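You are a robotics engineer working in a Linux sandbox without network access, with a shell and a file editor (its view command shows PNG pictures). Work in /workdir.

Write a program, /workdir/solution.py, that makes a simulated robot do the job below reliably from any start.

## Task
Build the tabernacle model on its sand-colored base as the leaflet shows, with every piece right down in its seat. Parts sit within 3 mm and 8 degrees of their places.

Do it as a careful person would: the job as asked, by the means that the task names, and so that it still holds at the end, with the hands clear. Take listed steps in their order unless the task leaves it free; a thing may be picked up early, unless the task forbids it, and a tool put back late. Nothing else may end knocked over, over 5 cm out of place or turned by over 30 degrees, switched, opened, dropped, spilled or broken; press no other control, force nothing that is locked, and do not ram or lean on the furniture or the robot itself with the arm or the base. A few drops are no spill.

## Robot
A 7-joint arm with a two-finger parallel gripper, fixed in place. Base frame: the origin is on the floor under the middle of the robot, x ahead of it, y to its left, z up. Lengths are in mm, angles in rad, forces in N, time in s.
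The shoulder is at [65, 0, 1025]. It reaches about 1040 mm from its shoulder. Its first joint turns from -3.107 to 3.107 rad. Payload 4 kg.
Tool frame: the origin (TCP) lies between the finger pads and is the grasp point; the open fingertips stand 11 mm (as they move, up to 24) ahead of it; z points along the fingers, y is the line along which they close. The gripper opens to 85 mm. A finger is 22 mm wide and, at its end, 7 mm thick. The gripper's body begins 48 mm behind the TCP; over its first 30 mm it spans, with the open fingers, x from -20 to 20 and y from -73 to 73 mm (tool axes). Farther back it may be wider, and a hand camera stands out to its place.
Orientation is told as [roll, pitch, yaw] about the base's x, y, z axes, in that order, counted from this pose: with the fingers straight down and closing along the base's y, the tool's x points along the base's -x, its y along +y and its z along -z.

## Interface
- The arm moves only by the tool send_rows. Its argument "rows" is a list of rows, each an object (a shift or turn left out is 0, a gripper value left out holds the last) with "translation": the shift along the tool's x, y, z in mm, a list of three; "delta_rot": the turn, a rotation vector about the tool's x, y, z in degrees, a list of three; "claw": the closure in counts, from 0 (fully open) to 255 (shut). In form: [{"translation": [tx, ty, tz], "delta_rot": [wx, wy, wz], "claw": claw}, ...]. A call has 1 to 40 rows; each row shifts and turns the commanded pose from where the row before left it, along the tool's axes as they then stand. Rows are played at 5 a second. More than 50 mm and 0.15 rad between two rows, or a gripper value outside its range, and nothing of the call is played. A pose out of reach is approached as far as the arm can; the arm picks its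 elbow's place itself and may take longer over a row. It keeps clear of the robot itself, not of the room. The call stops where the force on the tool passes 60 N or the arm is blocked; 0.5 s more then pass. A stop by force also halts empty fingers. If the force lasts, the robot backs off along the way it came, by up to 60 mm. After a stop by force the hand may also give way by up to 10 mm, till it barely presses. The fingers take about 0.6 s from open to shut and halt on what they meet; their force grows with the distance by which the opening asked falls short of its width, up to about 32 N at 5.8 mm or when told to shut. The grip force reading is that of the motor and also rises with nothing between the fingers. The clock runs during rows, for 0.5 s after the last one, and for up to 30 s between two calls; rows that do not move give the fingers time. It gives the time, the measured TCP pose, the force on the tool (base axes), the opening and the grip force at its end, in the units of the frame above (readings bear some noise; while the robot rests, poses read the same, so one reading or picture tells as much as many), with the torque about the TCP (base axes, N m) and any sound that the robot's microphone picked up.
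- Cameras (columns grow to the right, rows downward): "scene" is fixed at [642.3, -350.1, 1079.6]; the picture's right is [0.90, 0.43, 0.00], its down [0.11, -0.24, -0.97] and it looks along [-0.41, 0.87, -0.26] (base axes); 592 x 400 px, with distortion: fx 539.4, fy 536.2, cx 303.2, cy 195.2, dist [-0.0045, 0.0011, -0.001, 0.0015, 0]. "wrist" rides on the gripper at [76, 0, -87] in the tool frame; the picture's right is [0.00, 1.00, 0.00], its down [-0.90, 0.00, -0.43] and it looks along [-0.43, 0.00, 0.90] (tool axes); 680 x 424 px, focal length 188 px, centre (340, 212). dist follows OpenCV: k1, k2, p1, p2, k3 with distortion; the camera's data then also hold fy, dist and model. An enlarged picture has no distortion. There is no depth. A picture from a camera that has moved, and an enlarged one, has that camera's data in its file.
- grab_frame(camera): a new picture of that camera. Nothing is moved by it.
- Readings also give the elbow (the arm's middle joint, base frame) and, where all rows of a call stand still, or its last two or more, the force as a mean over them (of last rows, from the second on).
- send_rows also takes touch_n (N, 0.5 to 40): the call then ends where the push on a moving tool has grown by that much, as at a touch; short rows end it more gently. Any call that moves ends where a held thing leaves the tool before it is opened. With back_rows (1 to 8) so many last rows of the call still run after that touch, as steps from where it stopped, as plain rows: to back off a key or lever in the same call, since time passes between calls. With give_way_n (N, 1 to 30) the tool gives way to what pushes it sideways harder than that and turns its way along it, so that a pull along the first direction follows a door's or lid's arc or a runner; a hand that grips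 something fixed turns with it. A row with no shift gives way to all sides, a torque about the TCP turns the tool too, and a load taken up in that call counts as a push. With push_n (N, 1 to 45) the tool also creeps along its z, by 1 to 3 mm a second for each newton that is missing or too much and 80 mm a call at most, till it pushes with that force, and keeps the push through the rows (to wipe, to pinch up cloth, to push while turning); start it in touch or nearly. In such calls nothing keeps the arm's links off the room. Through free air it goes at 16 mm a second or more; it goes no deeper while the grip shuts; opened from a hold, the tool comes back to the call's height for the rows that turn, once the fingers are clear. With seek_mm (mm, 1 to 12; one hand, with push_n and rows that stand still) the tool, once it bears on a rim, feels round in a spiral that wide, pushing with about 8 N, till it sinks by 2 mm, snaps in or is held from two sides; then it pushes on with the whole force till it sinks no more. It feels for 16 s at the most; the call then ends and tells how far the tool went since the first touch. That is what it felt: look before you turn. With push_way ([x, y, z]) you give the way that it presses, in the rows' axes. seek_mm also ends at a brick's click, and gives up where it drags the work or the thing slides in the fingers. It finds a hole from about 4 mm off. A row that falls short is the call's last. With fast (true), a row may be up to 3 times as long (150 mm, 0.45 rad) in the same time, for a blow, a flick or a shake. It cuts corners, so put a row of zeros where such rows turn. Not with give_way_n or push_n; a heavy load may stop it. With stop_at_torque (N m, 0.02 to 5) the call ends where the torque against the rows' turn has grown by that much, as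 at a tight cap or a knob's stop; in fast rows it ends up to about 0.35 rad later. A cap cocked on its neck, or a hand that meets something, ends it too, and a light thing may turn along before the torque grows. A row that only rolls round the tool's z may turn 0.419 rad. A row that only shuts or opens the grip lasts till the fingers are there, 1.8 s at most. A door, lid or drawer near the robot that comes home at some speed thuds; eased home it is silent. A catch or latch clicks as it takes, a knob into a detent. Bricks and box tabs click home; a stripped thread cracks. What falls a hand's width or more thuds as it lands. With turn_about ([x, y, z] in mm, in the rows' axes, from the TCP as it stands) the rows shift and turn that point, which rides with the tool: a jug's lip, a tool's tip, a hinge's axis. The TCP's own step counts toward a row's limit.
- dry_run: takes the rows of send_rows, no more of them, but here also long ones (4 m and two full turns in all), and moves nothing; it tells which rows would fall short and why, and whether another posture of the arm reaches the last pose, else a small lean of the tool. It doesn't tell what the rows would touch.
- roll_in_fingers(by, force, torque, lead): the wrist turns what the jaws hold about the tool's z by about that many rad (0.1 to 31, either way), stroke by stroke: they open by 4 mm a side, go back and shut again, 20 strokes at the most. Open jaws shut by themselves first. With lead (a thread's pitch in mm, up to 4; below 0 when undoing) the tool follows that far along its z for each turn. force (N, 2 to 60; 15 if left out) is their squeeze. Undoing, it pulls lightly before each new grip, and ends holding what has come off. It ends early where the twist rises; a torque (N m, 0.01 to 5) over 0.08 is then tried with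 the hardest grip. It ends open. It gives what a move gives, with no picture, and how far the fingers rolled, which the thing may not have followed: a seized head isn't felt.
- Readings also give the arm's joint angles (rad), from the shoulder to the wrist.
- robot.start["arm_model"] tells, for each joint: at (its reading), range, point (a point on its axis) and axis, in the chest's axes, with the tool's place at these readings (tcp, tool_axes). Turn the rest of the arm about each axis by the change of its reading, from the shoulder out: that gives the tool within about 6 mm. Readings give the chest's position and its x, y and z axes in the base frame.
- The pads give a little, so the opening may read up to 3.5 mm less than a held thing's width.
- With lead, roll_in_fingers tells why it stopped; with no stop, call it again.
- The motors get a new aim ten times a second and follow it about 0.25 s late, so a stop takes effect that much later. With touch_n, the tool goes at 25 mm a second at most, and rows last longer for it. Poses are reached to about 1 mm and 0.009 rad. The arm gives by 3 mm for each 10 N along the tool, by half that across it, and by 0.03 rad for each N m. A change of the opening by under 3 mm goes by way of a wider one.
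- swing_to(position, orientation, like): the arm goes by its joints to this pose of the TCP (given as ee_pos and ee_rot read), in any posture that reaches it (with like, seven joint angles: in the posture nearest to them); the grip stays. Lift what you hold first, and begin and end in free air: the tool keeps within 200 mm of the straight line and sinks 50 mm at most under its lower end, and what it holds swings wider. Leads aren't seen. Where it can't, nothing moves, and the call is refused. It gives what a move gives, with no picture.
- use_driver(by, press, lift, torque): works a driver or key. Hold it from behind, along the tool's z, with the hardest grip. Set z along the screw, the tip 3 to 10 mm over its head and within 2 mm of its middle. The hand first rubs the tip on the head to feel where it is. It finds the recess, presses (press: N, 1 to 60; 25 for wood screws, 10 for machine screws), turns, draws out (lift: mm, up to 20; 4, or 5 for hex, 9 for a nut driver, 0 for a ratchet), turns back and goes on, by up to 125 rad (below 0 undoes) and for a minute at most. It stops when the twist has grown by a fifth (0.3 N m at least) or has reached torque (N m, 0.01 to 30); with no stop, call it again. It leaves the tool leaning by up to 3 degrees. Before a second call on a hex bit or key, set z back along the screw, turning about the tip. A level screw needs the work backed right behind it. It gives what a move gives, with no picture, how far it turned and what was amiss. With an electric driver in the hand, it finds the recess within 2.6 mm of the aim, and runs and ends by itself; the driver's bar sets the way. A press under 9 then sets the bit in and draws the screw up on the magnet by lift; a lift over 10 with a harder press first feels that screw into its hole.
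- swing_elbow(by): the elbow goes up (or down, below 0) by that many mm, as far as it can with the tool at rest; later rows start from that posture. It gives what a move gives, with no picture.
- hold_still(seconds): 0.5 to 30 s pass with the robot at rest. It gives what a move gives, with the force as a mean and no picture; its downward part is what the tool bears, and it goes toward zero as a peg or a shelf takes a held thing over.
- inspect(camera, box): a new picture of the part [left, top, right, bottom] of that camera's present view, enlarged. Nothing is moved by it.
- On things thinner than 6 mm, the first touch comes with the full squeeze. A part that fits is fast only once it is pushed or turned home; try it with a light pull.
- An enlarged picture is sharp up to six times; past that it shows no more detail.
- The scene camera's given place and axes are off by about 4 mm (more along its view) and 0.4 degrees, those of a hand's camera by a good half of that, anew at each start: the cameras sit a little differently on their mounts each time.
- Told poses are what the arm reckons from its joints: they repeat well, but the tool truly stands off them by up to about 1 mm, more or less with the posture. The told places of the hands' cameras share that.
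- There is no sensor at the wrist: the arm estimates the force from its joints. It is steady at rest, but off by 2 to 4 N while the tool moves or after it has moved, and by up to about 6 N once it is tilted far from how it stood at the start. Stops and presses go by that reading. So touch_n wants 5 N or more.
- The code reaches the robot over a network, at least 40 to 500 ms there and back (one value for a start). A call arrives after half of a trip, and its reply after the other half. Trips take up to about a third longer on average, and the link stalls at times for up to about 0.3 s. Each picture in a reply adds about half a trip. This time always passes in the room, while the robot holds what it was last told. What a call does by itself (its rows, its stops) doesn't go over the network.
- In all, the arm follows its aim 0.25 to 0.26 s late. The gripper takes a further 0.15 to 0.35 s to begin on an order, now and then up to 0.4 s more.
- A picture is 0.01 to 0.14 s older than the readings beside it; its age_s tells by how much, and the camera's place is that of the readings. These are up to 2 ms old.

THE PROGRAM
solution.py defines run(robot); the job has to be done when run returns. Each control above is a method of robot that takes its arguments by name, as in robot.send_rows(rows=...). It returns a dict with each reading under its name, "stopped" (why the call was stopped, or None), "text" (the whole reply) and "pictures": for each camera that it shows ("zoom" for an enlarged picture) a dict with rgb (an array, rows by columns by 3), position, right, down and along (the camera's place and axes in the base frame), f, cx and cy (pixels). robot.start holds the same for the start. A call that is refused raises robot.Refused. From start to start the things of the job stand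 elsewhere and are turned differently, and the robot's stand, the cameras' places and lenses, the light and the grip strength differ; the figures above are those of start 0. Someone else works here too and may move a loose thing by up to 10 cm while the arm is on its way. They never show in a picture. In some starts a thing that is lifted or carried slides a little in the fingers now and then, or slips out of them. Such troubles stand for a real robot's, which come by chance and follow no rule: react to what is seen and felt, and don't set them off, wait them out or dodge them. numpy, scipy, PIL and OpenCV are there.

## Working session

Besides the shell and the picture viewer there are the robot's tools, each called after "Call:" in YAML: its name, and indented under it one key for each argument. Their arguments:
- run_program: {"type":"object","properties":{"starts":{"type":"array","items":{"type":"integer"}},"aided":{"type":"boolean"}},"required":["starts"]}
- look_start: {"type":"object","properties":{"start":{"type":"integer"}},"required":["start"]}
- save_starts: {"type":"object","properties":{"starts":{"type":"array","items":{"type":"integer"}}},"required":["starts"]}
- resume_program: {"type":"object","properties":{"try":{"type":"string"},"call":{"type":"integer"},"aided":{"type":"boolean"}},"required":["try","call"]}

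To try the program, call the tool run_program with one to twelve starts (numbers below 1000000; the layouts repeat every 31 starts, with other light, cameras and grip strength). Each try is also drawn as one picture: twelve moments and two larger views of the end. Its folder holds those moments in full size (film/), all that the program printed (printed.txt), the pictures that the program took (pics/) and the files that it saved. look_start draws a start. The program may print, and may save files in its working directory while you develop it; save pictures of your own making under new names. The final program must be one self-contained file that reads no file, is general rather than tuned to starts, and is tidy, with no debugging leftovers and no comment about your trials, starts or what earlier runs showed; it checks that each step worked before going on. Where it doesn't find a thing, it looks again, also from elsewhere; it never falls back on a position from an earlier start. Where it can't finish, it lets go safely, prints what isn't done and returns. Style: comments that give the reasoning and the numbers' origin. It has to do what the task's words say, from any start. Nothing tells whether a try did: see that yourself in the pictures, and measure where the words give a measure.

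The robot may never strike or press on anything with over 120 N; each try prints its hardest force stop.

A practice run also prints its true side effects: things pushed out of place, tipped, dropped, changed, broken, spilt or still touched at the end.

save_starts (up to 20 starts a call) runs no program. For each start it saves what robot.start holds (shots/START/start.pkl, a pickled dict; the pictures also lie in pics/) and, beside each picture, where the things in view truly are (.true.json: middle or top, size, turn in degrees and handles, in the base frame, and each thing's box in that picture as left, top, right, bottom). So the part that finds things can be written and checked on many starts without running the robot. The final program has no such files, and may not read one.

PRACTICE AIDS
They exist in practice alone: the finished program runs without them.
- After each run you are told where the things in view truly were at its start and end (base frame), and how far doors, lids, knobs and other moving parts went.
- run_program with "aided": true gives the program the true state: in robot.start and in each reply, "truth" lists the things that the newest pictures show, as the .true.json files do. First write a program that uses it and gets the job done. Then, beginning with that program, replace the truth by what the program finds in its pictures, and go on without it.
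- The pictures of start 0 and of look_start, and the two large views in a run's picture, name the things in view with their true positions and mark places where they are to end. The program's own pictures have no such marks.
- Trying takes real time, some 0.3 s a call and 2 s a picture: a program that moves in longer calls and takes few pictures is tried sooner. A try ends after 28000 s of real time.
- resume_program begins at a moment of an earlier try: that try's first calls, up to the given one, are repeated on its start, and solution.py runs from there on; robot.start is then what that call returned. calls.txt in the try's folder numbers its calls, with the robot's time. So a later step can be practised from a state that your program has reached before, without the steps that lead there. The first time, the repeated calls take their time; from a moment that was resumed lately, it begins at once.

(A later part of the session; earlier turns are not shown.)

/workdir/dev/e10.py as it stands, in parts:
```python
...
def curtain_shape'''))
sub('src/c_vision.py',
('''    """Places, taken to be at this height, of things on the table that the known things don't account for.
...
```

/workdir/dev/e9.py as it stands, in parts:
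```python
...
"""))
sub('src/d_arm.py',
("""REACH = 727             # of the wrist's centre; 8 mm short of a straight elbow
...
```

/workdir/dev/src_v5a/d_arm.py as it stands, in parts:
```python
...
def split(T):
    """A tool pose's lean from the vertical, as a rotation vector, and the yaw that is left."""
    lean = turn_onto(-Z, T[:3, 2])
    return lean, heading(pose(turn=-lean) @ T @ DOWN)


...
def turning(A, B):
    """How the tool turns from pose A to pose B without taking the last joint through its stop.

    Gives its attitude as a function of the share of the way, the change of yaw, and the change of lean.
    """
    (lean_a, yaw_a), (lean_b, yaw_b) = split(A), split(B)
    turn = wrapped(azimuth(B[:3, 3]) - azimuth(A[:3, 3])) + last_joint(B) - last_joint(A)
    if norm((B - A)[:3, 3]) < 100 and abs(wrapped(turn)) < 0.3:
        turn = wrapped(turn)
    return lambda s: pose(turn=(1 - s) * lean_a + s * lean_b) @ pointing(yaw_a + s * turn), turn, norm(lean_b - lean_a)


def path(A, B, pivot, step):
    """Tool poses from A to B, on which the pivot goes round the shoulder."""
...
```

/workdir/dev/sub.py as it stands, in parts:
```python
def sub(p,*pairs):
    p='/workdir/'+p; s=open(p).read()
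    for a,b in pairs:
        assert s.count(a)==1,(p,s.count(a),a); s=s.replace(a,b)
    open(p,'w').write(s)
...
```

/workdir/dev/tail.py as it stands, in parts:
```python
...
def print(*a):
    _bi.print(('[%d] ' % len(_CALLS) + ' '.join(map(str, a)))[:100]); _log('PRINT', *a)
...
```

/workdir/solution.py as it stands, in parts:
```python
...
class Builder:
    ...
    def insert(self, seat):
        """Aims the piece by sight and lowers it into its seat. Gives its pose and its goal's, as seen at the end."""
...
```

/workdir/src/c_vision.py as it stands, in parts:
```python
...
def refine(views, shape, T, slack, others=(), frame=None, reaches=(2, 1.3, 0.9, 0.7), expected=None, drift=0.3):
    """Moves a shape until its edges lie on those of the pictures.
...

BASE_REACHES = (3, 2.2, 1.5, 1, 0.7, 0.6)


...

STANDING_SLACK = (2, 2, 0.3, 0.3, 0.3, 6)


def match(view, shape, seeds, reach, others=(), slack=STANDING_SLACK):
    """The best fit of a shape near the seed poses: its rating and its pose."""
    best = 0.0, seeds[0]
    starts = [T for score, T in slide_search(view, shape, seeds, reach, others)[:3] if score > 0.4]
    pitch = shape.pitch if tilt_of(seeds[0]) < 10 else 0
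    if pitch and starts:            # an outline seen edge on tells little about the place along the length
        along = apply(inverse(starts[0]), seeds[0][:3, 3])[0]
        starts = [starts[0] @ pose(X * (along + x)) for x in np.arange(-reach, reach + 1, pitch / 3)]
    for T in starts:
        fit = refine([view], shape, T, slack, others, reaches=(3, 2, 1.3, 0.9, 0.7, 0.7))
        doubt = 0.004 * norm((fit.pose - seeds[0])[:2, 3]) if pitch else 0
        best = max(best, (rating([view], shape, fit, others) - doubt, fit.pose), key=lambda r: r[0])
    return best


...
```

```bash
cd /workdir && python3 - <<'E'
import sys; sys.path.insert(0,'dev')
from sub import sub
sub('src/d_arm.py', ('(lean_a, yaw_a), (lean_b, yaw_b) = split(A), split(B)','(lean_a, yaw_a), (lean_b, _) = split(A), split(B)'))
sub('src/c_vision.py', ('''STANDING_SLACK = (2, 2, 0.3, 0.3, 0.3, 6)
''','''STANDING_SLACK = (2, 2, 0.3, 0.3, 0.3, 6)       # a thing at rest can only have shifted level and turned
'''),('def match(view, shape, seeds, reach, others=(), slack=STANDING_SLACK):','def match(view, shape, seeds, reach, others=()):'),
('fit = refine([view], shape, T, slack, others, reaches=(3, 2, 1.3, 0.9, 0.7, 0.7))','fit = refine([view], shape, T, STANDING_SLACK, others, reaches=(3, 2, 1.3, 0.9, 0.7, 0.7))'),
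('''BASE_REACHES = (3, 2.2, 1.5, 1, 0.7, 0.6)
''','''BASE_REACHES = (3, 2.2, 1.5, 1, 0.7, 0.6)       # from twice the coarse search's step down to about a pixel
'''))
E
dev/build.sh final && awk 'length>120' solution.py | wc -l && python3 -c "
import solution; print(solution.run)" && cp solution.py dev/final_v5.py && rm -rf dev/src_v5b && cp -r src dev/src_v5b
```

```text
2345 solution.py
0
<function run at 0x7f4ce4eda480>
```

Call:
run_program:
  starts: [20,21,22,23,24,25,26,27,28,29,30,99]

```text
start 20: the program ran to its end; ended at 1114 s after 481 calls; force stops 0; side effects: none; picture: runs/023_start20/film.png
truly, at the start (base frame, mm): tabernacle base middle [421.0, 529.0, 749.0], turned -52.0 degrees; long wall middle [142.0, 647.0, 784.0], turned -40.0 degrees; long wall middle [169.0, 679.0, 784.0], turned -40.0 degrees; long wall middle [197.0, 711.0, 784.0], turned -40.0 degrees; long wall middle [224.0, 743.0, 784.0], turned -40.0 degrees; short wall middle [115.0, 615.0, 784.0], turned -40.0 degrees; pillar middle [548.0, 313.0, 786.0], turned -44.0 degrees; pillar middle [578.0, 344.0, 786.0], turned -44.0 degrees; veil middle [60.0, 551.0, 776.0], turned -40.0 degrees; pillar middle [609.0, 376.0, 786.0], turned -44.0 degrees; pillar middle [640.0, 407.0, 786.0], turned -44.0 degrees; door screen middle [88.0, 583.0, 776.0], turned -40.0 degrees; ark chest middle [212.0, 448.0, 755.0], turned 43.0 degrees; winged ark cover middle [205.0, 528.0, 755.0], turned 174.0 degrees; incense altar middle [353.0, 378.0, 760.0], turned -83.0 degrees; bronze altar middle [441.0, 204.0, 758.0], turned -74.0 degrees
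truly, at the end (base frame, mm): tabernacle base middle [421.0, 529.0, 749.0], turned -52.0 degrees; long wall middle [393.0, 639.0, 786.0], turned -52.0 degrees; long wall middle [456.0, 558.0, 786.0], turned -52.0 degrees; long wall middle [321.0, 582.0, 786.0], turned -52.0 degrees; long wall middle [384.0, 501.0, 786.0], turned -52.0 degrees; short wall middle [329.0, 646.0, 786.0], turned -142.0 degrees; pillar middle [393.0, 612.0, 788.0], turned -27.0 degrees; pillar middle [347.0, 576.0, 788.0], turned -58.0 degrees; veil middle [371.0, 594.0, 794.0], turned -142.0 degrees; pillar middle [469.0, 515.0, 788.0], turned -38.0 degrees; pillar middle [423.0, 479.0, 788.0], turned 13.0 degrees; door screen middle [447.0, 497.0, 794.0], turned -142.0 degrees; ark chest middle [349.0, 621.0, 763.0], turned -52.0 degrees; winged ark cover middle [349.0, 621.0, 787.0], turned 128.0 degrees; incense altar middle [388.0, 571.0, 768.0], turned -142.0 degrees; bronze altar middle [504.0, 423.0, 766.0], turned -52.0 degrees

start 21: the program ran to its end; ended at 1115 s after 443 calls; force stops 0; side effects: none; picture: runs/023_start21/film.png
truly, at the start (base frame, mm): tabernacle base middle [507.0, 451.0, 749.0], turned -49.0 degrees; long wall middle [275.0, 576.0, 784.0], turned -49.0 degrees; long wall middle [307.0, 604.0, 784.0], turned -49.0 degrees; long wall middle [339.0, 631.0, 784.0], turned -49.0 degrees; long wall middle [370.0, 659.0, 784.0], turned -49.0 degrees; short wall middle [243.0, 549.0, 784.0], turned -49.0 degrees; pillar middle [636.0, 242.0, 786.0], turned -45.0 degrees; pillar middle [668.0, 273.0, 786.0], turned -45.0 degrees; veil middle [180.0, 494.0, 776.0], turned -49.0 degrees; pillar middle [699.0, 304.0, 786.0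], turned -45.0 degrees; pillar middle [730.0, 335.0, 786.0], turned -45.0 degrees; door screen middle [211.0, 521.0, 776.0], turned -49.0 degrees; ark chest middle [344.0, 361.0, 755.0], turned 48.0 degrees; winged ark cover middle [172.0, 423.0, 755.0], turned 66.0 degrees; incense altar middle [444.0, 339.0, 760.0], turned 87.0 degrees; bronze altar middle [507.0, 217.0, 758.0], turned -9.0 degrees
truly, at the end (base frame, mm): tabernacle base middle [507.0, 451.0, 749.0], turned -49.0 degrees; long wall middle [473.0, 559.0, 786.0], turned -49.0 degrees; long wall middle [541.0, 482.0, 786.0], turned -49.0 degrees; long wall middle [404.0, 499.0, 786.0], turned -49.0 degrees; long wall middle [472.0, 422.0, 786.0], turned -49.0 degrees; short wall middle [408.0, 563.0, 786.0], turned -139.0 degrees; pillar middle [475.0, 532.0, 788.0], turned -64.0 degrees; pillar middle [431.0, 494.0, 788.0], turned -50.0 degrees; veil middle [452.0, 513.0, 794.0], turned -139.0 degrees; pillar middle [556.0, 440.0, 788.0], turned -35.0 degrees; pillar middle [512.0, 402.0, 788.0], turned 4.0 degrees; door screen middle [534.0, 421.0, 794.0], turned -139.0 degrees; ark chest middle [430.0, 539.0, 763.0], turned -49.0 degrees; winged ark cover middle [430.0, 539.0, 787.0], turned 131.0 degrees; incense altar middle [472.0, 492.0, 768.0], turned 41.0 degrees; bronze altar middle [595.0, 351.0, 766.0], turned 41.0 degrees

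start 22: the program ran to its end; ended at 1016 s after 497 calls; force stops 0; side effects: none; picture: runs/023_start22/film.png
truly, at the start (base frame, mm): tabernacle base middle [358.0, 466.0, 749.0], turned -35.0 degrees; long wall middle [87.0, 587.0, 784.0], turned -52.0 degrees; long wall middle [120.0, 613.0, 784.0], turned -52.0 degrees; long wall middle [153.0, 639.0, 784.0], turned -52.0 degrees; long wall middle [186.0, 665.0, 784.0], turned -52.0 degrees; short wall middle [54.0, 561.0, 784.0], turned -52.0 degrees; pillar middle [468.0, 264.0, 786.0], turned -49.0 degrees; pillar middle [501.0, 293.0, 786.0], turned -49.0 degrees; veil middle [-12.0, 509.0, 776.0], turned -52.0 degrees; pillar middle [534.0, 322.0, 786.0], turned -49.0 degrees; pillar middle [567.0, 351.0, 786.0], turned -49.0 degrees; door screen middle [21.0, 535.0, 776.0], turned -52.0 degrees; ark chest middle [261.0, 268.0, 755.0], turned -65.0 degrees; winged ark cover middle [148.0, 472.0, 755.0], turned 9.0 degrees; incense altar middle [-44.0, 459.0, 760.0], turned -136.0 degrees; bronze altar middle [387.0, 108.0, 758.0], turned 165.0 degrees
truly, at the end (base frame, mm): tabernacle base middle [358.0, 466.0, 749.0], turned -35.0 degrees; long wall middle [300.0, 563.0, 786.0], turned -36.0 degrees; long wall middle [384.0, 504.0, 786.0], turned -35.0 degrees; long wall middle [247.0, 488.0, 786.0], turned -36.0 degrees; long wall middle [330.0, 429.0, 786.0], turned -35.0 degrees; short wall middle [237.0, 552.0, 786.0], turned -125.0 degrees; pillar middle [308.0, 537.0, 788.0], turned -63.0 degrees; pillar middle [275.0, 490.0, 788.0], turned -43.0 degrees; veil middle [292.0, 514.0, 794.0], turned -125.0 degrees; pillar middle [408.0, 466.0, 788.0],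 turned -39.0 degrees; pillar middle [375.0, 419.0, 788.0], turned 13.0 degrees; door screen middle [391.0, 442.0, 794.0], turned -125.0 degrees; ark chest middle [263.0, 534.0, 763.0], turned -35.0 degrees; winged ark cover middle [263.0, 534.0, 787.0], turned -35.0 degrees; incense altar middle [315.0, 496.0, 768.0], turned 145.0 degrees; bronze altar middle [467.0, 388.0, 766.0], turned 145.0 degrees
laver basin: it won't go down into its seat

start 23: the program ran to its end; ended at 1028 s after 442 calls; force stops 0; side effects: none; picture: runs/023_start23/film.png
truly, at the start (base frame, mm): tabernacle base middle [328.0, 462.0, 749.0], turned -55.0 degrees; long wall middle [121.0, 622.0, 784.0], turned -48.0 degrees; long wall middle [153.0, 650.0, 784.0], turned -48.0 degrees; long wall middle [184.0, 679.0, 784.0], turned -48.0 degrees; long wall middle [215.0, 707.0, 784.0], turned -48.0 degrees; short wall middle [90.0, 594.0, 784.0], turned -48.0 degrees; pillar middle [572.0, 349.0, 786.0], turned -38.0 degrees; pillar middle [599.0, 384.0, 786.0], turned -38.0 degrees; veil middle [28.0, 538.0, 776.0], turned -48.0 degrees; pillar middle [626.0, 419.0, 786.0], turned -38.0 degrees; pillar middle [653.0, 454.0, 786.0], turned -38.0 degrees; door screen middle [59.0, 566.0, 776.0], turned -48.0 degrees; ark chest middle [181.0, 354.0, 755.0], turned -179.0 degrees; winged ark cover middle [314.0, 249.0, 755.0], turned 51.0 degrees; incense altar middle [511.0, 323.0, 760.0], turned 62.0 degrees; bronze altar middle [370.0, 180.0, 758.0], turned 93.0 degrees
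truly, at the end (base frame, mm): tabernacle base middle [328.0, 462.0, 749.0], turned -55.0 degrees; long wall middle [307.0, 572.0, 786.0], turned -55.0 degrees; long wall middle [365.0, 489.0, 786.0], turned -55.0 degrees; long wall middle [231.0, 519.0, 786.0], turned -55.0 degrees; long wall middle [289.0, 436.0, 786.0], turned -55.0 degrees; short wall middle [242.0, 583.0, 786.0], turned -145.0 degrees; pillar middle [305.0, 546.0, 788.0], turned -74.0 degrees; pillar middle [257.0, 512.0, 788.0], turned -6.0 degrees; veil middle [280.0, 529.0, 794.0], turned -145.0 degrees; pillar middle [376.0, 445.0, 788.0], turned -30.0 degrees; pillar middle [328.0, 411.0, 788.0], turned -3.0 degrees; door screen middle [352.0, 428.0, 794.0], turned -145.0 degrees; ark chest middle [262.0, 556.0, 763.0], turned 125.0 degrees; winged ark cover middle [262.0, 556.0, 787.0], turned 125.0 degrees; incense altar middle [298.0, 505.0, 768.0], turned 125.0 degrees; bronze altar middle [405.0, 352.0, 766.0], turned 125.0 degrees

start 24: the program ran to its end; ended at 995 s after 451 calls; force stops 0; side effects: none; picture: runs/023_start24/film.png
truly, at the start (base frame, mm): tabernacle base middle [484.0, 533.0, 749.0], turned -40.0 degrees; long wall middle [223.0, 660.0, 784.0], turned -48.0 degrees; long wall middle [254.0, 688.0, 784.0], turned -48.0 degrees; long wall middle [286.0, 716.0, 784.0], turned -48.0 degrees; long wall middle [317.0, 744.0, 784.0], turned -48.0 degrees; short wall middle [192.0, 632.0, 784.0], turned -48.0 degrees; pillar middle [608.0, 305.0, 786.0], turned -48.0 degrees; pillar middle [641.0, 334.0, 786.0], turned -48.0 degrees; veil middle [129.0, 576.0, 776.0], turned -48.0 degrees; pillar middle [673.0, 364.0, 786.0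], turned -48.0 degrees; pillar middle [706.0, 393.0, 786.0], turned -48.0 degrees; door screen middle [161.0, 604.0, 776.0], turned -48.0 degrees; ark chest middle [332.0, 477.0, 755.0], turned 57.0 degrees; winged ark cover middle [275.0, 505.0, 755.0], turned -45.0 degrees; incense altar middle [432.0, 362.0, 760.0], turned 111.0 degrees; bronze altar middle [484.0, 304.0, 758.0], turned 138.0 degrees
truly, at the end (base frame, mm): tabernacle base middle [484.0, 533.0, 749.0], turned -40.0 degrees; long wall middle [434.0, 634.0, 786.0], turned -40.0 degrees; long wall middle [513.0, 569.0, 786.0], turned -40.0 degrees; long wall middle [375.0, 563.0, 786.0], turned 140.0 degrees; long wall middle [454.0, 498.0, 786.0], turned -40.0 degrees; short wall middle [370.0, 628.0, 786.0], turned -130.0 degrees; pillar middle [439.0, 608.0, 788.0], turned -61.0 degrees; pillar middle [403.0, 563.0, 788.0], turned -47.0 degrees; veil middle [421.0, 586.0, 794.0], turned -130.0 degrees; pillar middle [534.0, 529.0, 788.0], turned -48.0 degrees; pillar middle [497.0, 484.0, 788.0], turned -89.0 degrees; door screen middle [516.0, 507.0, 794.0], turned -129.0 degrees; ark chest middle [395.0, 607.0, 763.0], turned -40.0 degrees; winged ark cover middle [395.0, 607.0, 787.0], turned -40.0 degrees; incense altar middle [443.0, 567.0, 768.0], turned 51.0 degrees; bronze altar middle [588.0, 448.0, 766.0], turned 140.0 degrees

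start 25: the program ran to its end; ended at 990 s after 470 calls; force stops 0; side effects: none; picture: runs/023_start25/film.png
truly, at the start (base frame, mm): tabernacle base middle [323.0, 525.0, 749.0], turned 138.0 degrees; long wall middle [119.0, 713.0, 784.0], turned -46.0 degrees; long wall middle [149.0, 742.0, 784.0], turned -46.0 degrees; long wall middle [179.0, 771.0, 784.0], turned -46.0 degrees; long wall middle [209.0, 801.0, 784.0], turned -46.0 degrees; short wall middle [89.0, 683.0, 784.0], turned -46.0 degrees; pillar middle [494.0, 377.0, 786.0], turned -43.0 degrees; pillar middle [524.0, 409.0, 786.0], turned -43.0 degrees; veil middle [29.0, 625.0, 776.0], turned -46.0 degrees; pillar middle [554.0, 441.0, 786.0], turned -43.0 degrees; pillar middle [585.0, 474.0, 786.0], turned -43.0 degrees; door screen middle [59.0, 654.0, 776.0], turned -46.0 degrees; ark chest middle [234.0, 392.0, 755.0], turned 28.0 degrees; winged ark cover middle [14.0, 560.0, 755.0], turned -155.0 degrees; incense altar middle [357.0, 288.0, 760.0], turned 43.0 degrees; bronze altar middle [637.0, 422.0, 758.0], turned 10.0 degrees
truly, at the end (base frame, mm): tabernacle base middle [323.0, 526.0, 749.0], turned 138.0 degrees; long wall middle [369.0, 422.0, 786.0], turned -42.0 degrees; long wall middle [293.0, 491.0, 786.0], turned -42.0 degrees; long wall middle [430.0, 490.0, 786.0], turned -43.0 degrees; long wall middle [355.0, 559.0, 786.0], turned -43.0 degrees; short wall middle [433.0, 426.0, 786.0], turned -132.0 degrees; pillar middle [364.0, 449.0, 788.0], turned -24.0 degrees; pillar middle [403.0, 492.0, 788.0], turned -56.0 degrees; veil middle [384.0, 470.0, 794.0], turned -132.0 degrees; pillar middle [273.0, 531.0, 788.0], turned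 -36.0 degrees; pillar middle [312.0, 575.0, 788.0], turned 3.0 degrees; door screen middle [293.0, 553.0, 794.0], turned -132.0 degrees; ark chest middle [409.0, 448.0, 763.0], turned -42.0 degrees; winged ark cover middle [409.0, 448.0, 787.0], turned 138.0 degrees; incense altar middle [362.0, 490.0, 768.0], turned 137.0 degrees; bronze altar middle [224.0, 616.0, 766.0], turned 48.0 degrees

start 26: the program ran to its end; ended at 910 s after 456 calls; force stops 0; side effects: none; picture: runs/023_start26/film.png
truly, at the start (base frame, mm): tabernacle base middle [319.0, 536.0, 749.0], turned 124.0 degrees; long wall middle [121.0, 685.0, 784.0], turned -46.0 degrees; long wall middle [151.0, 714.0, 784.0], turned -46.0 degrees; long wall middle [181.0, 743.0, 784.0], turned -46.0 degrees; long wall middle [212.0, 772.0, 784.0], turned -46.0 degrees; short wall middle [91.0, 655.0, 784.0], turned -46.0 degrees; pillar middle [456.0, 352.0, 786.0], turned -44.0 degrees; pillar middle [486.0, 384.0, 786.0], turned -44.0 degrees; veil middle [31.0, 597.0, 776.0], turned -46.0 degrees; pillar middle [517.0, 415.0, 786.0], turned -44.0 degrees; pillar middle [547.0, 447.0, 786.0], turned -44.0 degrees; door screen middle [61.0, 626.0, 776.0], turned -46.0 degrees; ark chest middle [153.0, 469.0, 755.0], turned 120.0 degrees; winged ark cover middle [213.0, 355.0, 755.0], turned -107.0 degrees; incense altar middle [256.0, 386.0, 760.0], turned -173.0 degrees; bronze altar middle [337.0, 333.0, 758.0], turned -64.0 degrees
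truly, at the end (base frame, mm): tabernacle base middle [319.0, 536.0, 749.0], turned 124.0 degrees; long wall middle [339.0, 425.0, 786.0], turned -56.0 degrees; long wall middle [282.0, 509.0, 786.0], turned -56.0 degrees; long wall middle [415.0, 478.0, 786.0], turned -56.0 degrees; long wall middle [358.0, 561.0, 786.0], turned -56.0 degrees; short wall middle [403.0, 414.0, 786.0], turned -146.0 degrees; pillar middle [341.0, 453.0, 788.0], turned -32.0 degrees; pillar middle [390.0, 485.0, 788.0], turned 5.0 degrees; veil middle [366.0, 469.0, 794.0], turned -146.0 degrees; pillar middle [272.0, 554.0, 788.0], turned -46.0 degrees; pillar middle [320.0, 587.0, 788.0], turned -6.0 degrees; door screen middle [296.0, 571.0, 794.0], turned -145.0 degrees; ark chest middle [385.0, 441.0, 763.0], turned 125.0 degrees; winged ark cover middle [385.0, 440.0, 787.0], turned -55.0 degrees; incense altar middle [349.0, 493.0, 768.0], turned -146.0 degrees; bronze altar middle [244.0, 647.0, 766.0], turned -56.0 degrees

start 27: the program ran to its end; ended at 2246 s after 795 calls; force stops 0; side effects: none; picture: runs/023_start27/film.png
truly, at the start (base frame, mm): tabernacle base middle [359.0, 553.0, 749.0], turned -45.0 degrees; long wall middle [141.0, 698.0, 784.0], turned -55.0 degrees; long wall middle [175.0, 722.0, 784.0], turned -55.0 degrees; long wall middle [210.0, 746.0, 784.0], turned -55.0 degrees; long wall middle [244.0, 770.0, 784.0], turned -55.0 degrees; short wall middle [106.0, 674.0, 784.0], turned -55.0 degrees; pillar middle [509.0, 373.0, 786.0], turned -50.0 degrees; pillar middle [543.0, 401.0, 786.0], turned -50.0 degrees; veil middle [37.0, 627.0, 776.0], turned -55.0 degrees; pillar middle [576.0, 429.0, 786.0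], turned -50.0 degrees; pillar middle [610.0, 458.0, 786.0], turned -50.0 degrees; door screen middle [72.0, 651.0, 776.0], turned -55.0 degrees; ark chest middle [197.0, 446.0, 755.0], turned 164.0 degrees; winged ark cover middle [316.0, 400.0, 755.0], turned -104.0 degrees; incense altar middle [454.0, 346.0, 760.0], turned 74.0 degrees; bronze altar middle [303.0, 328.0, 758.0], turned 126.0 degrees
truly, at the end (base frame, mm): tabernacle base middle [359.0, 553.0, 749.0], turned -45.0 degrees; long wall middle [319.0, 659.0, 786.0], turned -45.0 degrees; long wall middle [391.0, 586.0, 786.0], turned -45.0 degrees; long wall middle [254.0, 594.0, 786.0], turned -45.0 degrees; long wall middle [326.0, 521.0, 786.0], turned 135.0 degrees; short wall middle [254.0, 658.0, 786.0], turned -136.0 degrees; pillar middle [321.0, 631.0, 788.0], turned -89.0 degrees; pillar middle [281.0, 591.0, 788.0], turned -11.0 degrees; veil middle [301.0, 611.0, 794.0], turned -134.0 degrees; pillar middle [409.0, 545.0, 788.0], turned -21.0 degrees; pillar middle [367.0, 504.0, 788.0], turned 10.0 degrees; door screen middle [388.0, 524.0, 794.0], turned -135.0 degrees; ark chest middle [278.0, 635.0, 763.0], turned 135.0 degrees; winged ark cover middle [278.0, 635.0, 787.0], turned -45.0 degrees; bronze altar middle [455.0, 458.0, 766.0], turned 135.0 degrees; bread table middle [371.0, 572.0, 766.0], turned -45.0 degrees
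laver basin: the arm didn't arrive (stopped in row 24: the held thing left the tool; the commanded pose is now the measured one)
long wall: the arm didn't arrive (stopped in row 8: the held thing left the tool; the commanded pose is now the measured one)
long wall: the fingers closed to 33.6 mm instead of 74.5
long wall: it isn't where it was
long wall: the fingers closed to 29.3 mm instead of 74.5
long wall: it isn't where it was
long wall: the fingers closed to 35.5 mm instead of 65
long wall: it isn't where it was
long wall: the arm didn't arrive (stopped in row 14: the held thing left the tool; the commanded pose is now the measured one)
long wall: it isn't where it was

start 28: the program ran to its end; ended at 1114 s after 469 calls; force stops 0; side effects: none; picture: runs/023_start28/film.png
truly, at the start (base frame, mm): tabernacle base middle [396.0, 474.0, 749.0], turned -39.0 degrees; long wall middle [164.0, 604.0, 784.0], turned -49.0 degrees; long wall middle [196.0, 632.0, 784.0], turned -49.0 degrees; long wall middle [227.0, 660.0, 784.0], turned -49.0 degrees; long wall middle [259.0, 687.0, 784.0], turned -49.0 degrees; short wall middle [133.0, 576.0, 784.0], turned -49.0 degrees; pillar middle [506.0, 278.0, 786.0], turned -60.0 degrees; pillar middle [544.0, 300.0, 786.0], turned -60.0 degrees; veil middle [69.0, 521.0, 776.0], turned -49.0 degrees; pillar middle [582.0, 322.0, 786.0], turned -60.0 degrees; pillar middle [620.0, 344.0, 786.0], turned -60.0 degrees; door screen middle [101.0, 549.0, 776.0], turned -49.0 degrees; ark chest middle [154.0, 407.0, 755.0], turned -77.0 degrees; winged ark cover middle [350.0, 195.0, 755.0], turned -33.0 degrees; incense altar middle [303.0, 220.0, 760.0], turned 15.0 degrees; bronze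 altar middle [393.0, 255.0, 758.0], turned -43.0 degrees
truly, at the end (base frame, mm): tabernacle base middle [396.0, 474.0, 749.0], turned -39.0 degrees; long wall middle [344.0, 575.0, 786.0], turned -39.0 degrees; long wall middle [424.0, 511.0, 786.0], turned -39.0 degrees; long wall middle [287.0, 504.0, 786.0], turned -39.0 degrees; long wall middle [366.0, 439.0, 786.0], turned -39.0 degrees; short wall middle [280.0, 568.0, 786.0], turned -129.0 degrees; pillar middle [350.0, 549.0, 788.0], turned -95.0 degrees; pillar middle [313.0, 504.0, 788.0], turned -59.0 degrees; veil middle [332.0, 527.0, 794.0], turned -129.0 degrees; pillar middle [446.0, 471.0, 788.0], turned -47.0 degrees; pillar middle [410.0, 426.0, 788.0], turned -100.0 degrees; door screen middle [428.0, 449.0, 794.0], turned -128.0 degrees; ark chest middle [306.0, 548.0, 763.0], turned -39.0 degrees; winged ark cover middle [306.0, 548.0, 787.0], turned -39.0 degrees; incense altar middle [355.0, 508.0, 768.0], turned -39.0 degrees; bronze altar middle [500.0, 390.0, 766.0], turned -39.0 degrees

start 29: the program ran to its end; ended at 1056 s after 433 calls; force stops 0; side effects: none; picture: runs/023_start29/film.png
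truly, at the start (base frame, mm): tabernacle base middle [377.0, 455.0, 749.0], turned -45.0 degrees; long wall middle [185.0, 594.0, 784.0], turned -46.0 degrees; long wall middle [215.0, 623.0, 784.0], turned -46.0 degrees; long wall middle [245.0, 652.0, 784.0], turned -46.0 degrees; long wall middle [275.0, 682.0, 784.0], turned -46.0 degrees; short wall middle [155.0, 564.0, 784.0], turned -46.0 degrees; pillar middle [578.0, 230.0, 786.0], turned -33.0 degrees; pillar middle [602.0, 267.0, 786.0], turned -33.0 degrees; veil middle [95.0, 505.0, 776.0], turned -46.0 degrees; pillar middle [625.0, 304.0, 786.0], turned -33.0 degrees; pillar middle [649.0, 341.0, 786.0], turned -33.0 degrees; door screen middle [125.0, 535.0, 776.0], turned -46.0 degrees; ark chest middle [376.0, 279.0, 755.0], turned 20.0 degrees; winged ark cover middle [343.0, 620.0, 755.0], turned 48.0 degrees; incense altar middle [136.0, 429.0, 760.0], turned -119.0 degrees; bronze altar middle [261.0, 407.0, 758.0], turned 91.0 degrees
truly, at the end (base frame, mm): tabernacle base middle [377.0, 455.0, 749.0], turned -45.0 degrees; long wall middle [336.0, 560.0, 786.0], turned -45.0 degrees; long wall middle [409.0, 488.0, 786.0], turned -45.0 degrees; long wall middle [271.0, 495.0, 786.0], turned -45.0 degrees; long wall middle [343.0, 423.0, 786.0], turned -45.0 degrees; short wall middle [272.0, 560.0, 786.0], turned -135.0 degrees; pillar middle [339.0, 534.0, 788.0], turned -53.0 degrees; pillar middle [299.0, 492.0, 788.0], turned -38.0 degrees; veil middle [319.0, 514.0, 794.0], turned -135.0 degrees; pillar middle [426.0, 447.0, 788.0], turned -16.0 degrees; pillar middle [385.0, 406.0, 788.0], turned 19.0 degrees; door screen middle [406.0, 426.0, 794.0], turned -135.0 degrees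; ark chest middle [295.0, 537.0, 763.0], turned -45.0 degrees; winged ark cover middle [295.0, 538.0, 787.0], turned 135.0 degrees; incense altar middle [340.0, 492.0, 768.0], turned -135.0 degrees; bronze altar middle [472.0, 361.0, 766.0], turned 45.0 degrees

start 30: the program ran to its end; ended at 1119 s after 495 calls; force stops 0; side effects: none; picture: runs/023_start30/film.png
truly, at the start (base frame, mm): tabernacle base middle [395.0, 518.0, 749.0], turned -45.0 degrees; long wall middle [160.0, 661.0, 784.0], turned -49.0 degrees; long wall middle [191.0, 688.0, 784.0], turned -49.0 degrees; long wall middle [223.0, 716.0, 784.0], turned -49.0 degrees; long wall middle [255.0, 744.0, 784.0], turned -49.0 degrees; short wall middle [128.0, 633.0, 784.0], turned -49.0 degrees; pillar middle [591.0, 335.0, 786.0], turned -39.0 degrees; pillar middle [619.0, 369.0, 786.0], turned -39.0 degrees; veil middle [65.0, 578.0, 776.0], turned -49.0 degrees; pillar middle [646.0, 404.0, 786.0], turned -39.0 degrees; pillar middle [674.0, 438.0, 786.0], turned -39.0 degrees; door screen middle [97.0, 605.0, 776.0], turned -49.0 degrees; ark chest middle [248.0, 489.0, 755.0], turned -96.0 degrees; winged ark cover middle [305.0, 451.0, 755.0], turned -41.0 degrees; incense altar middle [259.0, 415.0, 760.0], turned 26.0 degrees; bronze altar middle [558.0, 270.0, 758.0], turned -83.0 degrees
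truly, at the end (base frame, mm): tabernacle base middle [395.0, 518.0, 749.0], turned -45.0 degrees; long wall middle [355.0, 623.0, 786.0], turned -45.0 degrees; long wall middle [426.0, 551.0, 786.0], turned -45.0 degrees; long wall middle [289.0, 559.0, 786.0], turned -45.0 degrees; long wall middle [361.0, 486.0, 786.0], turned -45.0 degrees; short wall middle [290.0, 623.0, 786.0], turned 46.0 degrees; pillar middle [357.0, 597.0, 788.0], turned -8.0 degrees; pillar middle [316.0, 555.0, 788.0], turned -37.0 degrees; veil middle [336.0, 576.0, 794.0], turned -135.0 degrees; pillar middle [444.0, 510.0, 788.0], turned -27.0 degrees; pillar middle [403.0, 468.0, 788.0], turned 15.0 degrees; door screen middle [424.0, 489.0, 794.0], turned -135.0 degrees; ark chest middle [313.0, 600.0, 763.0], turned -45.0 degrees; winged ark cover middle [312.0, 600.0, 787.0], turned -45.0 degrees; incense altar middle [357.0, 556.0, 768.0], turned -45.0 degrees; bronze altar middle [490.0, 423.0, 766.0], turned -45.0 degrees
short wall: the arm didn't arrive (stopped in row 21: the held thing left the tool; the commanded pose is now the measured one)

start 99: the program ran to its end; ended at 1008 s after 452 calls; force stops 0; side effects: none; picture: runs/023_start99/film.png
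truly, at the start (base frame, mm): tabernacle base middle [377.0, 551.0, 749.0], turned -48.0 degrees; long wall middle [150.0, 712.0, 784.0], turned -38.0 degrees; long wall middle [176.0, 746.0, 784.0], turned -38.0 degrees; long wall middle [202.0, 779.0, 784.0], turned -38.0 degrees; long wall middle [227.0, 812.0, 784.0], turned -38.0 degrees; short wall middle [125.0, 679.0, 784.0], turned -38.0 degrees; pillar middle [490.0, 359.0, 786.0], turned -53.0 degrees; pillar middle [525.0, 385.0, 786.0], turned -53.0 degrees; veil middle [73.0, 612.0, 776.0], turned -38.0 degrees; pillar middle [560.0, 412.0, 786.0], turned -53.0 degrees; pillar middle [595.0, 439.0, 786.0], turned -53.0 degrees; door screen middle [99.0, 646.0, 776.0], turned -38.0 degrees; ark chest middle [230.0, 398.0, 755.0], turned 38.0 degrees; winged ark cover middle [226.0, 518.0, 755.0], turned 126.0 degrees; incense altar middle [157.0, 493.0, 760.0], turned -60.0 degrees; bronze altar middle [355.0, 363.0, 758.0], turned 129.0 degrees
truly, at the end (base frame, mm): tabernacle base middle [377.0, 551.0, 749.0], turned -48.0 degrees; long wall middle [343.0, 659.0, 786.0], turned -48.0 degrees; long wall middle [411.0, 582.0, 786.0], turned -48.0 degrees; long wall middle [274.0, 598.0, 786.0], turned -49.0 degrees; long wall middle [342.0, 521.0, 786.0], turned -49.0 degrees; short wall middle [279.0, 662.0, 786.0], turned -139.0 degrees; pillar middle [344.0, 632.0, 788.0], turned -26.0 degrees; pillar middle [301.0, 593.0, 788.0], turned -12.0 degrees; veil middle [323.0, 612.0, 794.0], turned -138.0 degrees; pillar middle [426.0, 539.0, 788.0], turned -40.0 degrees; pillar middle [383.0, 501.0, 788.0], turned -4.0 degrees; door screen middle [405.0, 520.0, 794.0], turned -139.0 degrees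; ark chest middle [300.0, 638.0, 763.0], turned -48.0 degrees; winged ark cover middle [300.0, 638.0, 787.0], turned 132.0 degrees; incense altar middle [342.0, 591.0, 768.0], turned -48.0 degrees; bronze altar middle [467.0, 450.0, 766.0], turned 132.0 degrees
```

```bash
cd /workdir && ls runs/023_start27 runs/023_start22; ls runs/023_start22/pics | tail -6; cat runs/023_start22/printed.txt; tail -8 runs/023_start22/calls.txt; cat runs/023_start22/pics/$(ls runs/023_start22/pics | grep json | tail -1)
```

```text
runs/023_start22:
calls.txt
film
film.png
pics
printed.txt
solution.py

runs/023_start27:
calls.txt
film
film.png
pics
printed.txt
solution.py
542_zoom.json
542_zoom.png
545_zoom.json
545_zoom.png
547_zoom.json
547_zoom.png
laver basin: it won't go down into its seat
490 992.8 s inspect
491 1000.0 s send_rows
492 1002.5 s send_rows
493 1002.6 s inspect
494 1006.9 s send_rows
495 1007.0 s inspect
496 1014.5 s send_rows
497 1015.8 s send_rows
{"position": [354.6, 500.8, 1046.1], "right": [0.8627, -0.5057, 0.0032], "down": [-0.4575, -0.7777, 0.4312], "along": [-0.2155, -0.3734, -0.9022], "f": 407.9, "cx": 304.2, "cy": 373.9, "age_s": 0.026}
```

```bash
cd /workdir && python3 - <<'E'
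import glob,cv2,numpy as np,os
ims=[]
for s in [20,21,22,23,24,25,26,27,28,29,30,99]:
    f=sorted(glob.glob(f'runs/023_start{s}/pics/*_zoom.png'),key=lambda p:int(os.path.basename(p).split('_')[0]))[-1]
    im=cv2.imread(f); im=cv2.resize(im,(640,400)); cv2.putText(im,f'{s} '+os.path.basename(f),(5,20),0,.6,(255,255,255),2); ims.append(im)
for k in (0,1):
    cv2.imwrite(f'/tmp/end{k}.png',np.vstack([np.hstack(ims[6*k+2*i:6*k+2*i+2]) for i in range(3)]))
E
```

```text
(no output)
```

View /tmp/end0.png

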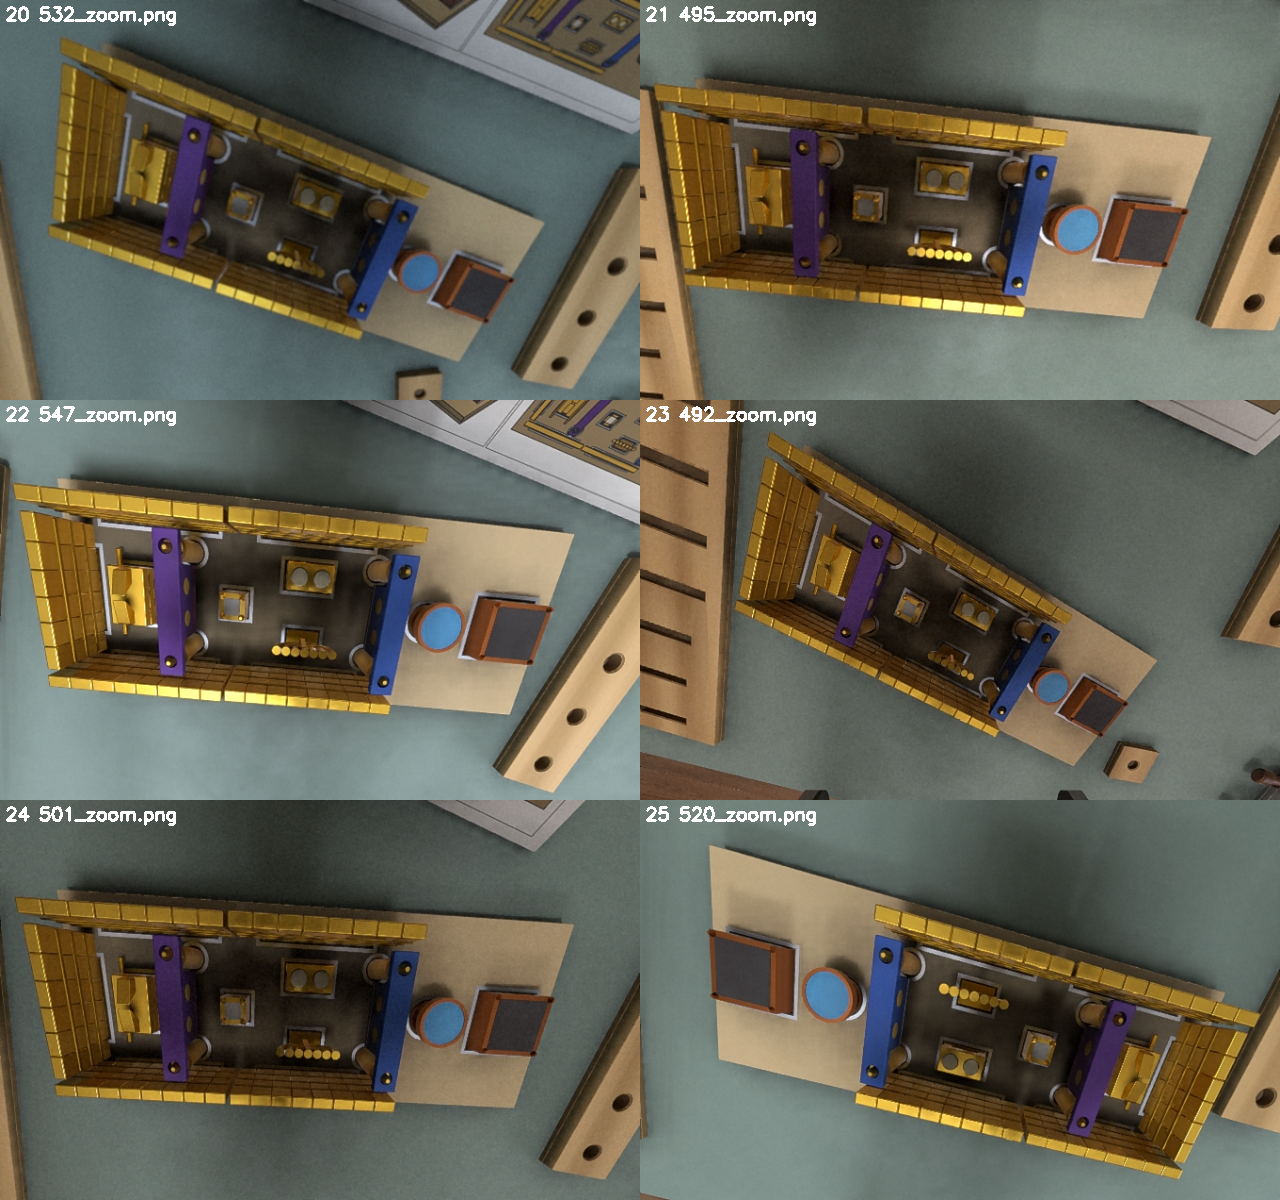

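View /tmp/end1.png

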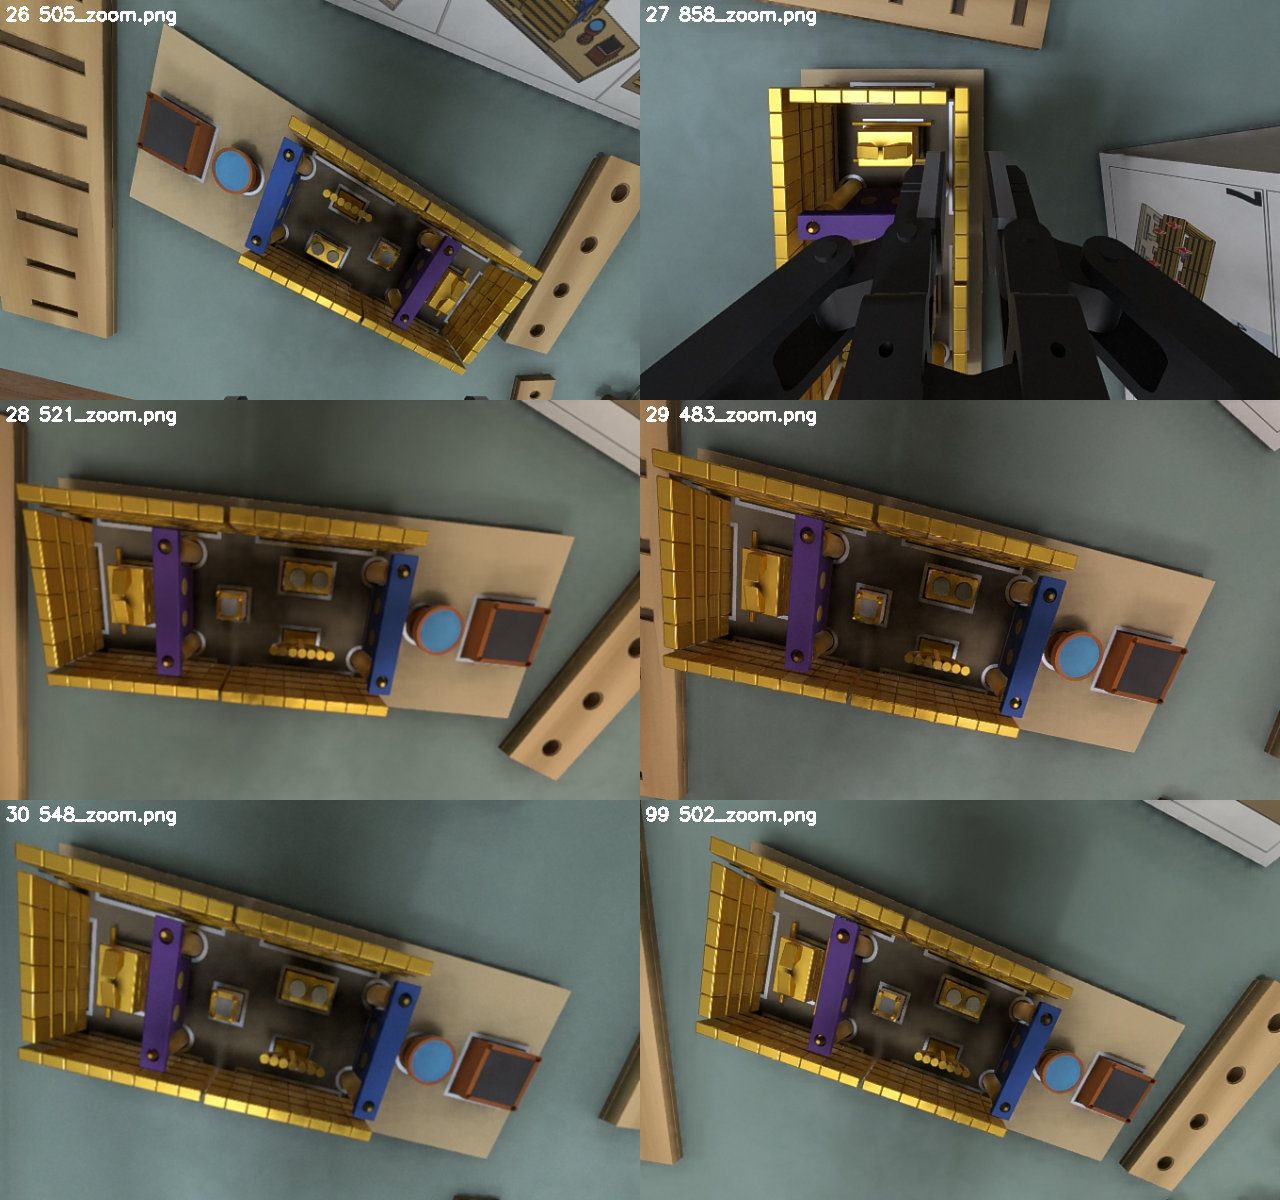

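View /workdir/runs/023_start27/film.png

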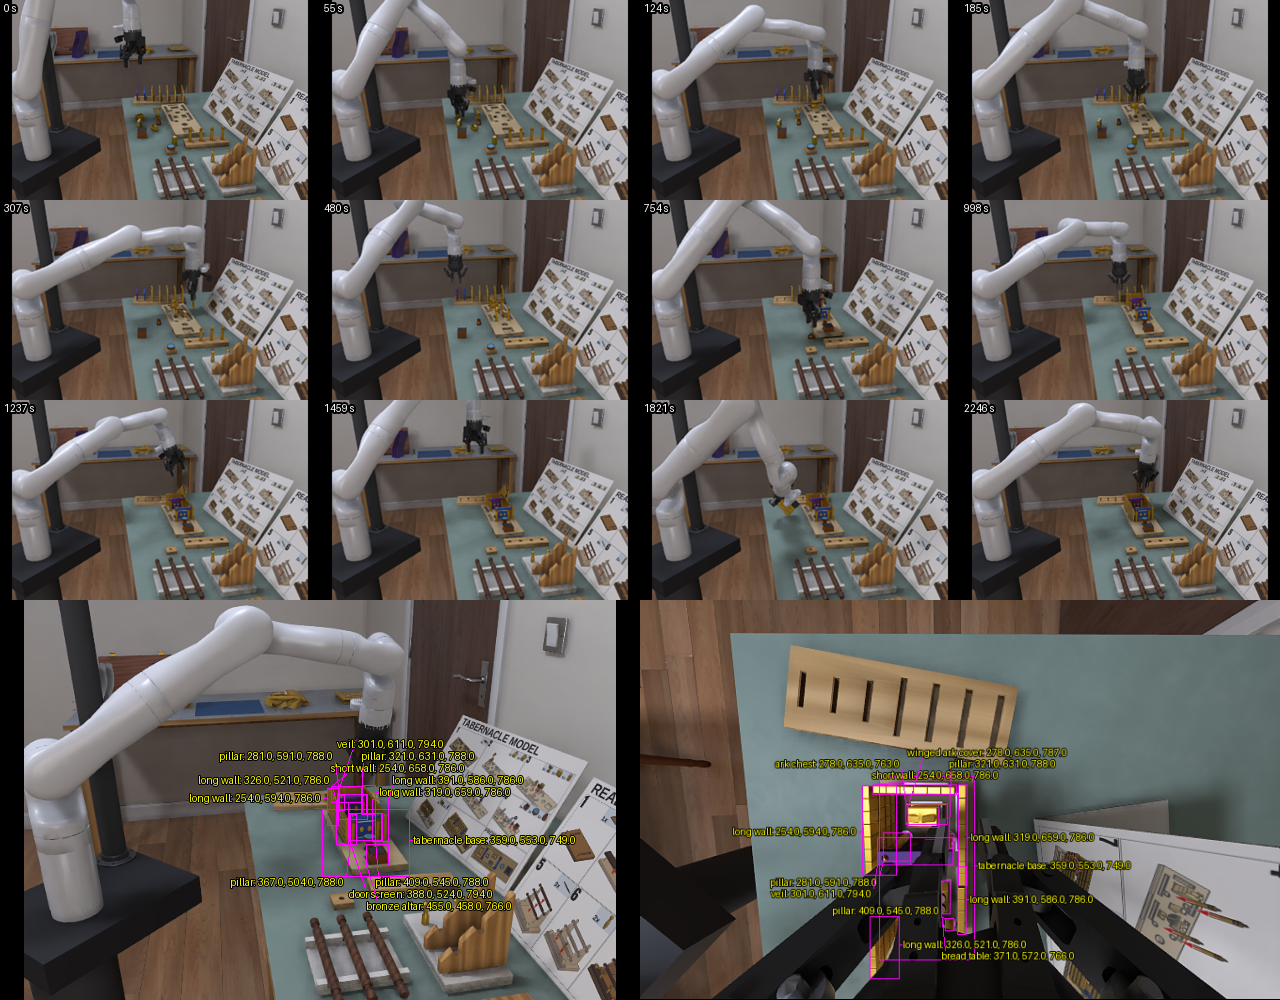

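```bash
cd /workdir && ls runs/023_start27/pics/*_zoom.png | wc -l; sed -n '440,800p' runs/023_start27/calls.txt | awk '{printf "%s:%s%s ", $1, substr($4,1,2), ($4=="inspect"?"":"@" int($2))}' | fold -w 200 | head -30
```

```text
305
440:in 441:in 442:se@1082 443:se@1085 444:in 445:in 446:se@1093 447:se@1096 448:in 449:se@1100 450:in 451:se@1103 452:se@1106 453:se@1108 454:se@1110 455:se@1115 456:se@1117 457:se@1118 458:se@1121 45
9:in 460:se@1125 461:in 462:in 463:in 464:in 465:se@1130 466:in 467:se@1135 468:in 469:se@1139 470:in 471:in 472:se@1173 473:se@1178 474:in 475:se@1180 476:se@1183 477:se@1185 478:se@1187 479:se@1190 
480:se@1192 481:se@1194 482:se@1197 483:in 484:se@1213 485:se@1218 486:in 487:se@1221 488:se@1223 489:se@1227 490:in 491:se@1230 492:in 493:in 494:in 495:in 496:se@1236 497:in 498:se@1241 499:in 500:s
e@1245 501:in 502:in 503:se@1270 504:in 505:se@1274 506:in 507:se@1279 508:in 509:in 510:se@1310 511:sw@1313 512:se@1315 513:se@1319 514:in 515:se@1321 516:se@1324 517:se@1326 518:se@1329 519:se@1332 
520:se@1334 521:se@1336 522:se@1339 523:in 524:se@1354 525:se@1359 526:in 527:se@1361 528:se@1364 529:se@1367 530:in 531:se@1371 532:in 533:in 534:in 535:in 536:se@1377 537:in 538:se@1381 539:in 540:s
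e@1386 541:in 542:in 543:se@1417 544:se@1422 545:in 546:se@1424 547:se@1427 548:se@1429 549:se@1431 550:se@1434 551:se@1437 552:se@1438 553:se@1442 554:in 555:se@1458 556:se@1462 557:in 558:se@1465 55
9:se@1467 560:se@1471 561:in 562:se@1475 563:in 564:in 565:in 566:in 567:se@1481 568:in 569:se@1485 570:in 571:se@1490 572:in 573:in 574:se@1518 575:se@1522 576:in 577:se@1525 578:se@1528 579:se@1530 
580:se@1531 581:se@1544 582:se@1545 583:in 584:in 585:se@1554 586:se@1557 587:se@1559 588:se@1562 589:se@1572 590:se@1575 591:se@1579 592:in 593:se@1582 594:se@1585 595:se@1586 596:se@1589 597:se@1590
 598:se@1600 599:in 600:in 601:se@1606 602:se@1609 603:se@1611 604:se@1614 605:se@1635 606:se@1640 607:sw@1658 608:se@1660 609:se@1666 610:in 611:se@1668 612:se@1672 613:se@1674 614:se@1675 615:se@168
6 616:in 617:in 618:se@1691 619:se@1695 620:se@1697 621:se@1700 622:se@1701 623:se@1706 624:sw@1712 625:se@1713 626:se@1717 627:in 628:se@1719 629:se@1722 630:se@1724 631:se@1726 632:se@1732 633:se@17
34 634:se@1736 635:se@1739 636:in 637:se@1742 638:in 639:in 640:in 641:in 642:se@1748 643:in 644:se@1753 645:in 646:se@1757 647:in 648:in 649:se@1792 650:se@1797 651:in 652:se@1799 653:se@1802 654:se@
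1804 655:se@1806 656:se@1807 657:se@1821 658:se@1824 659:in 660:in 661:se@1831 662:se@1834 663:se@1836 664:se@1839 665:se@1859 666:se@1864 667:se@1871 668:in 669:se@1873 670:se@1876 671:se@1878 672:se
@1880 673:se@1892 674:in 675:in 676:se@1896 677:se@1898 678:se@1900 679:se@1903 680:se@1906 681:sw@1911 682:se@1912 683:se@1916 684:in 685:se@1919 686:se@1922 687:se@1924 688:se@1926 689:se@1933 690:i
n 691:in 692:se@1941 693:se@1943 694:in 695:in 696:se@1949 697:se@1952 698:in 699:in 700:se@1959 701:se@1962 702:in 703:se@1970 704:in 705:se@1973 706:se@1975 707:se@1978 708:in 709:se@1982 710:in 711
:in 712:in 713:in 714:se@1988 715:in 716:se@1992 717:in 718:se@1997 719:in 720:in 721:se@2028 722:se@2033 723:in 724:se@2036 725:se@2039 726:se@2041 727:se@2042 728:se@2044 729:se@2056 730:se@2060 731
:in 732:in 733:se@2068 734:se@2071 735:in 736:in 737:se@2078 738:se@2081 739:in 740:in 741:se@2090 742:se@2093 743:in 744:se@2099 745:in 746:se@2108 747:in 748:se@2113 749:in 750:se@2117 751:in 752:in
 753:se@2126 754:sw@2128 755:se@2130 756:in 757:in 758:in 759:in 760:se@2136 761:in 762:se@2140 763:in 764:se@2145 765:in 766:in 767:se@2177 768:in 769:se@2179 770:se@2183 771:se@2184 772:se@2186 773:
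se@2188 774:se@2194 775:in 776:in 777:se@2201 778:se@2206 779:in 780:in 781:se@2213 782:se@2215 783:in 784:in 785:se@2227 786:se@2230 787:in 788:in 789:se@2237 790:se@2240 791:in 792:se@2244 793:se@22
45 
```

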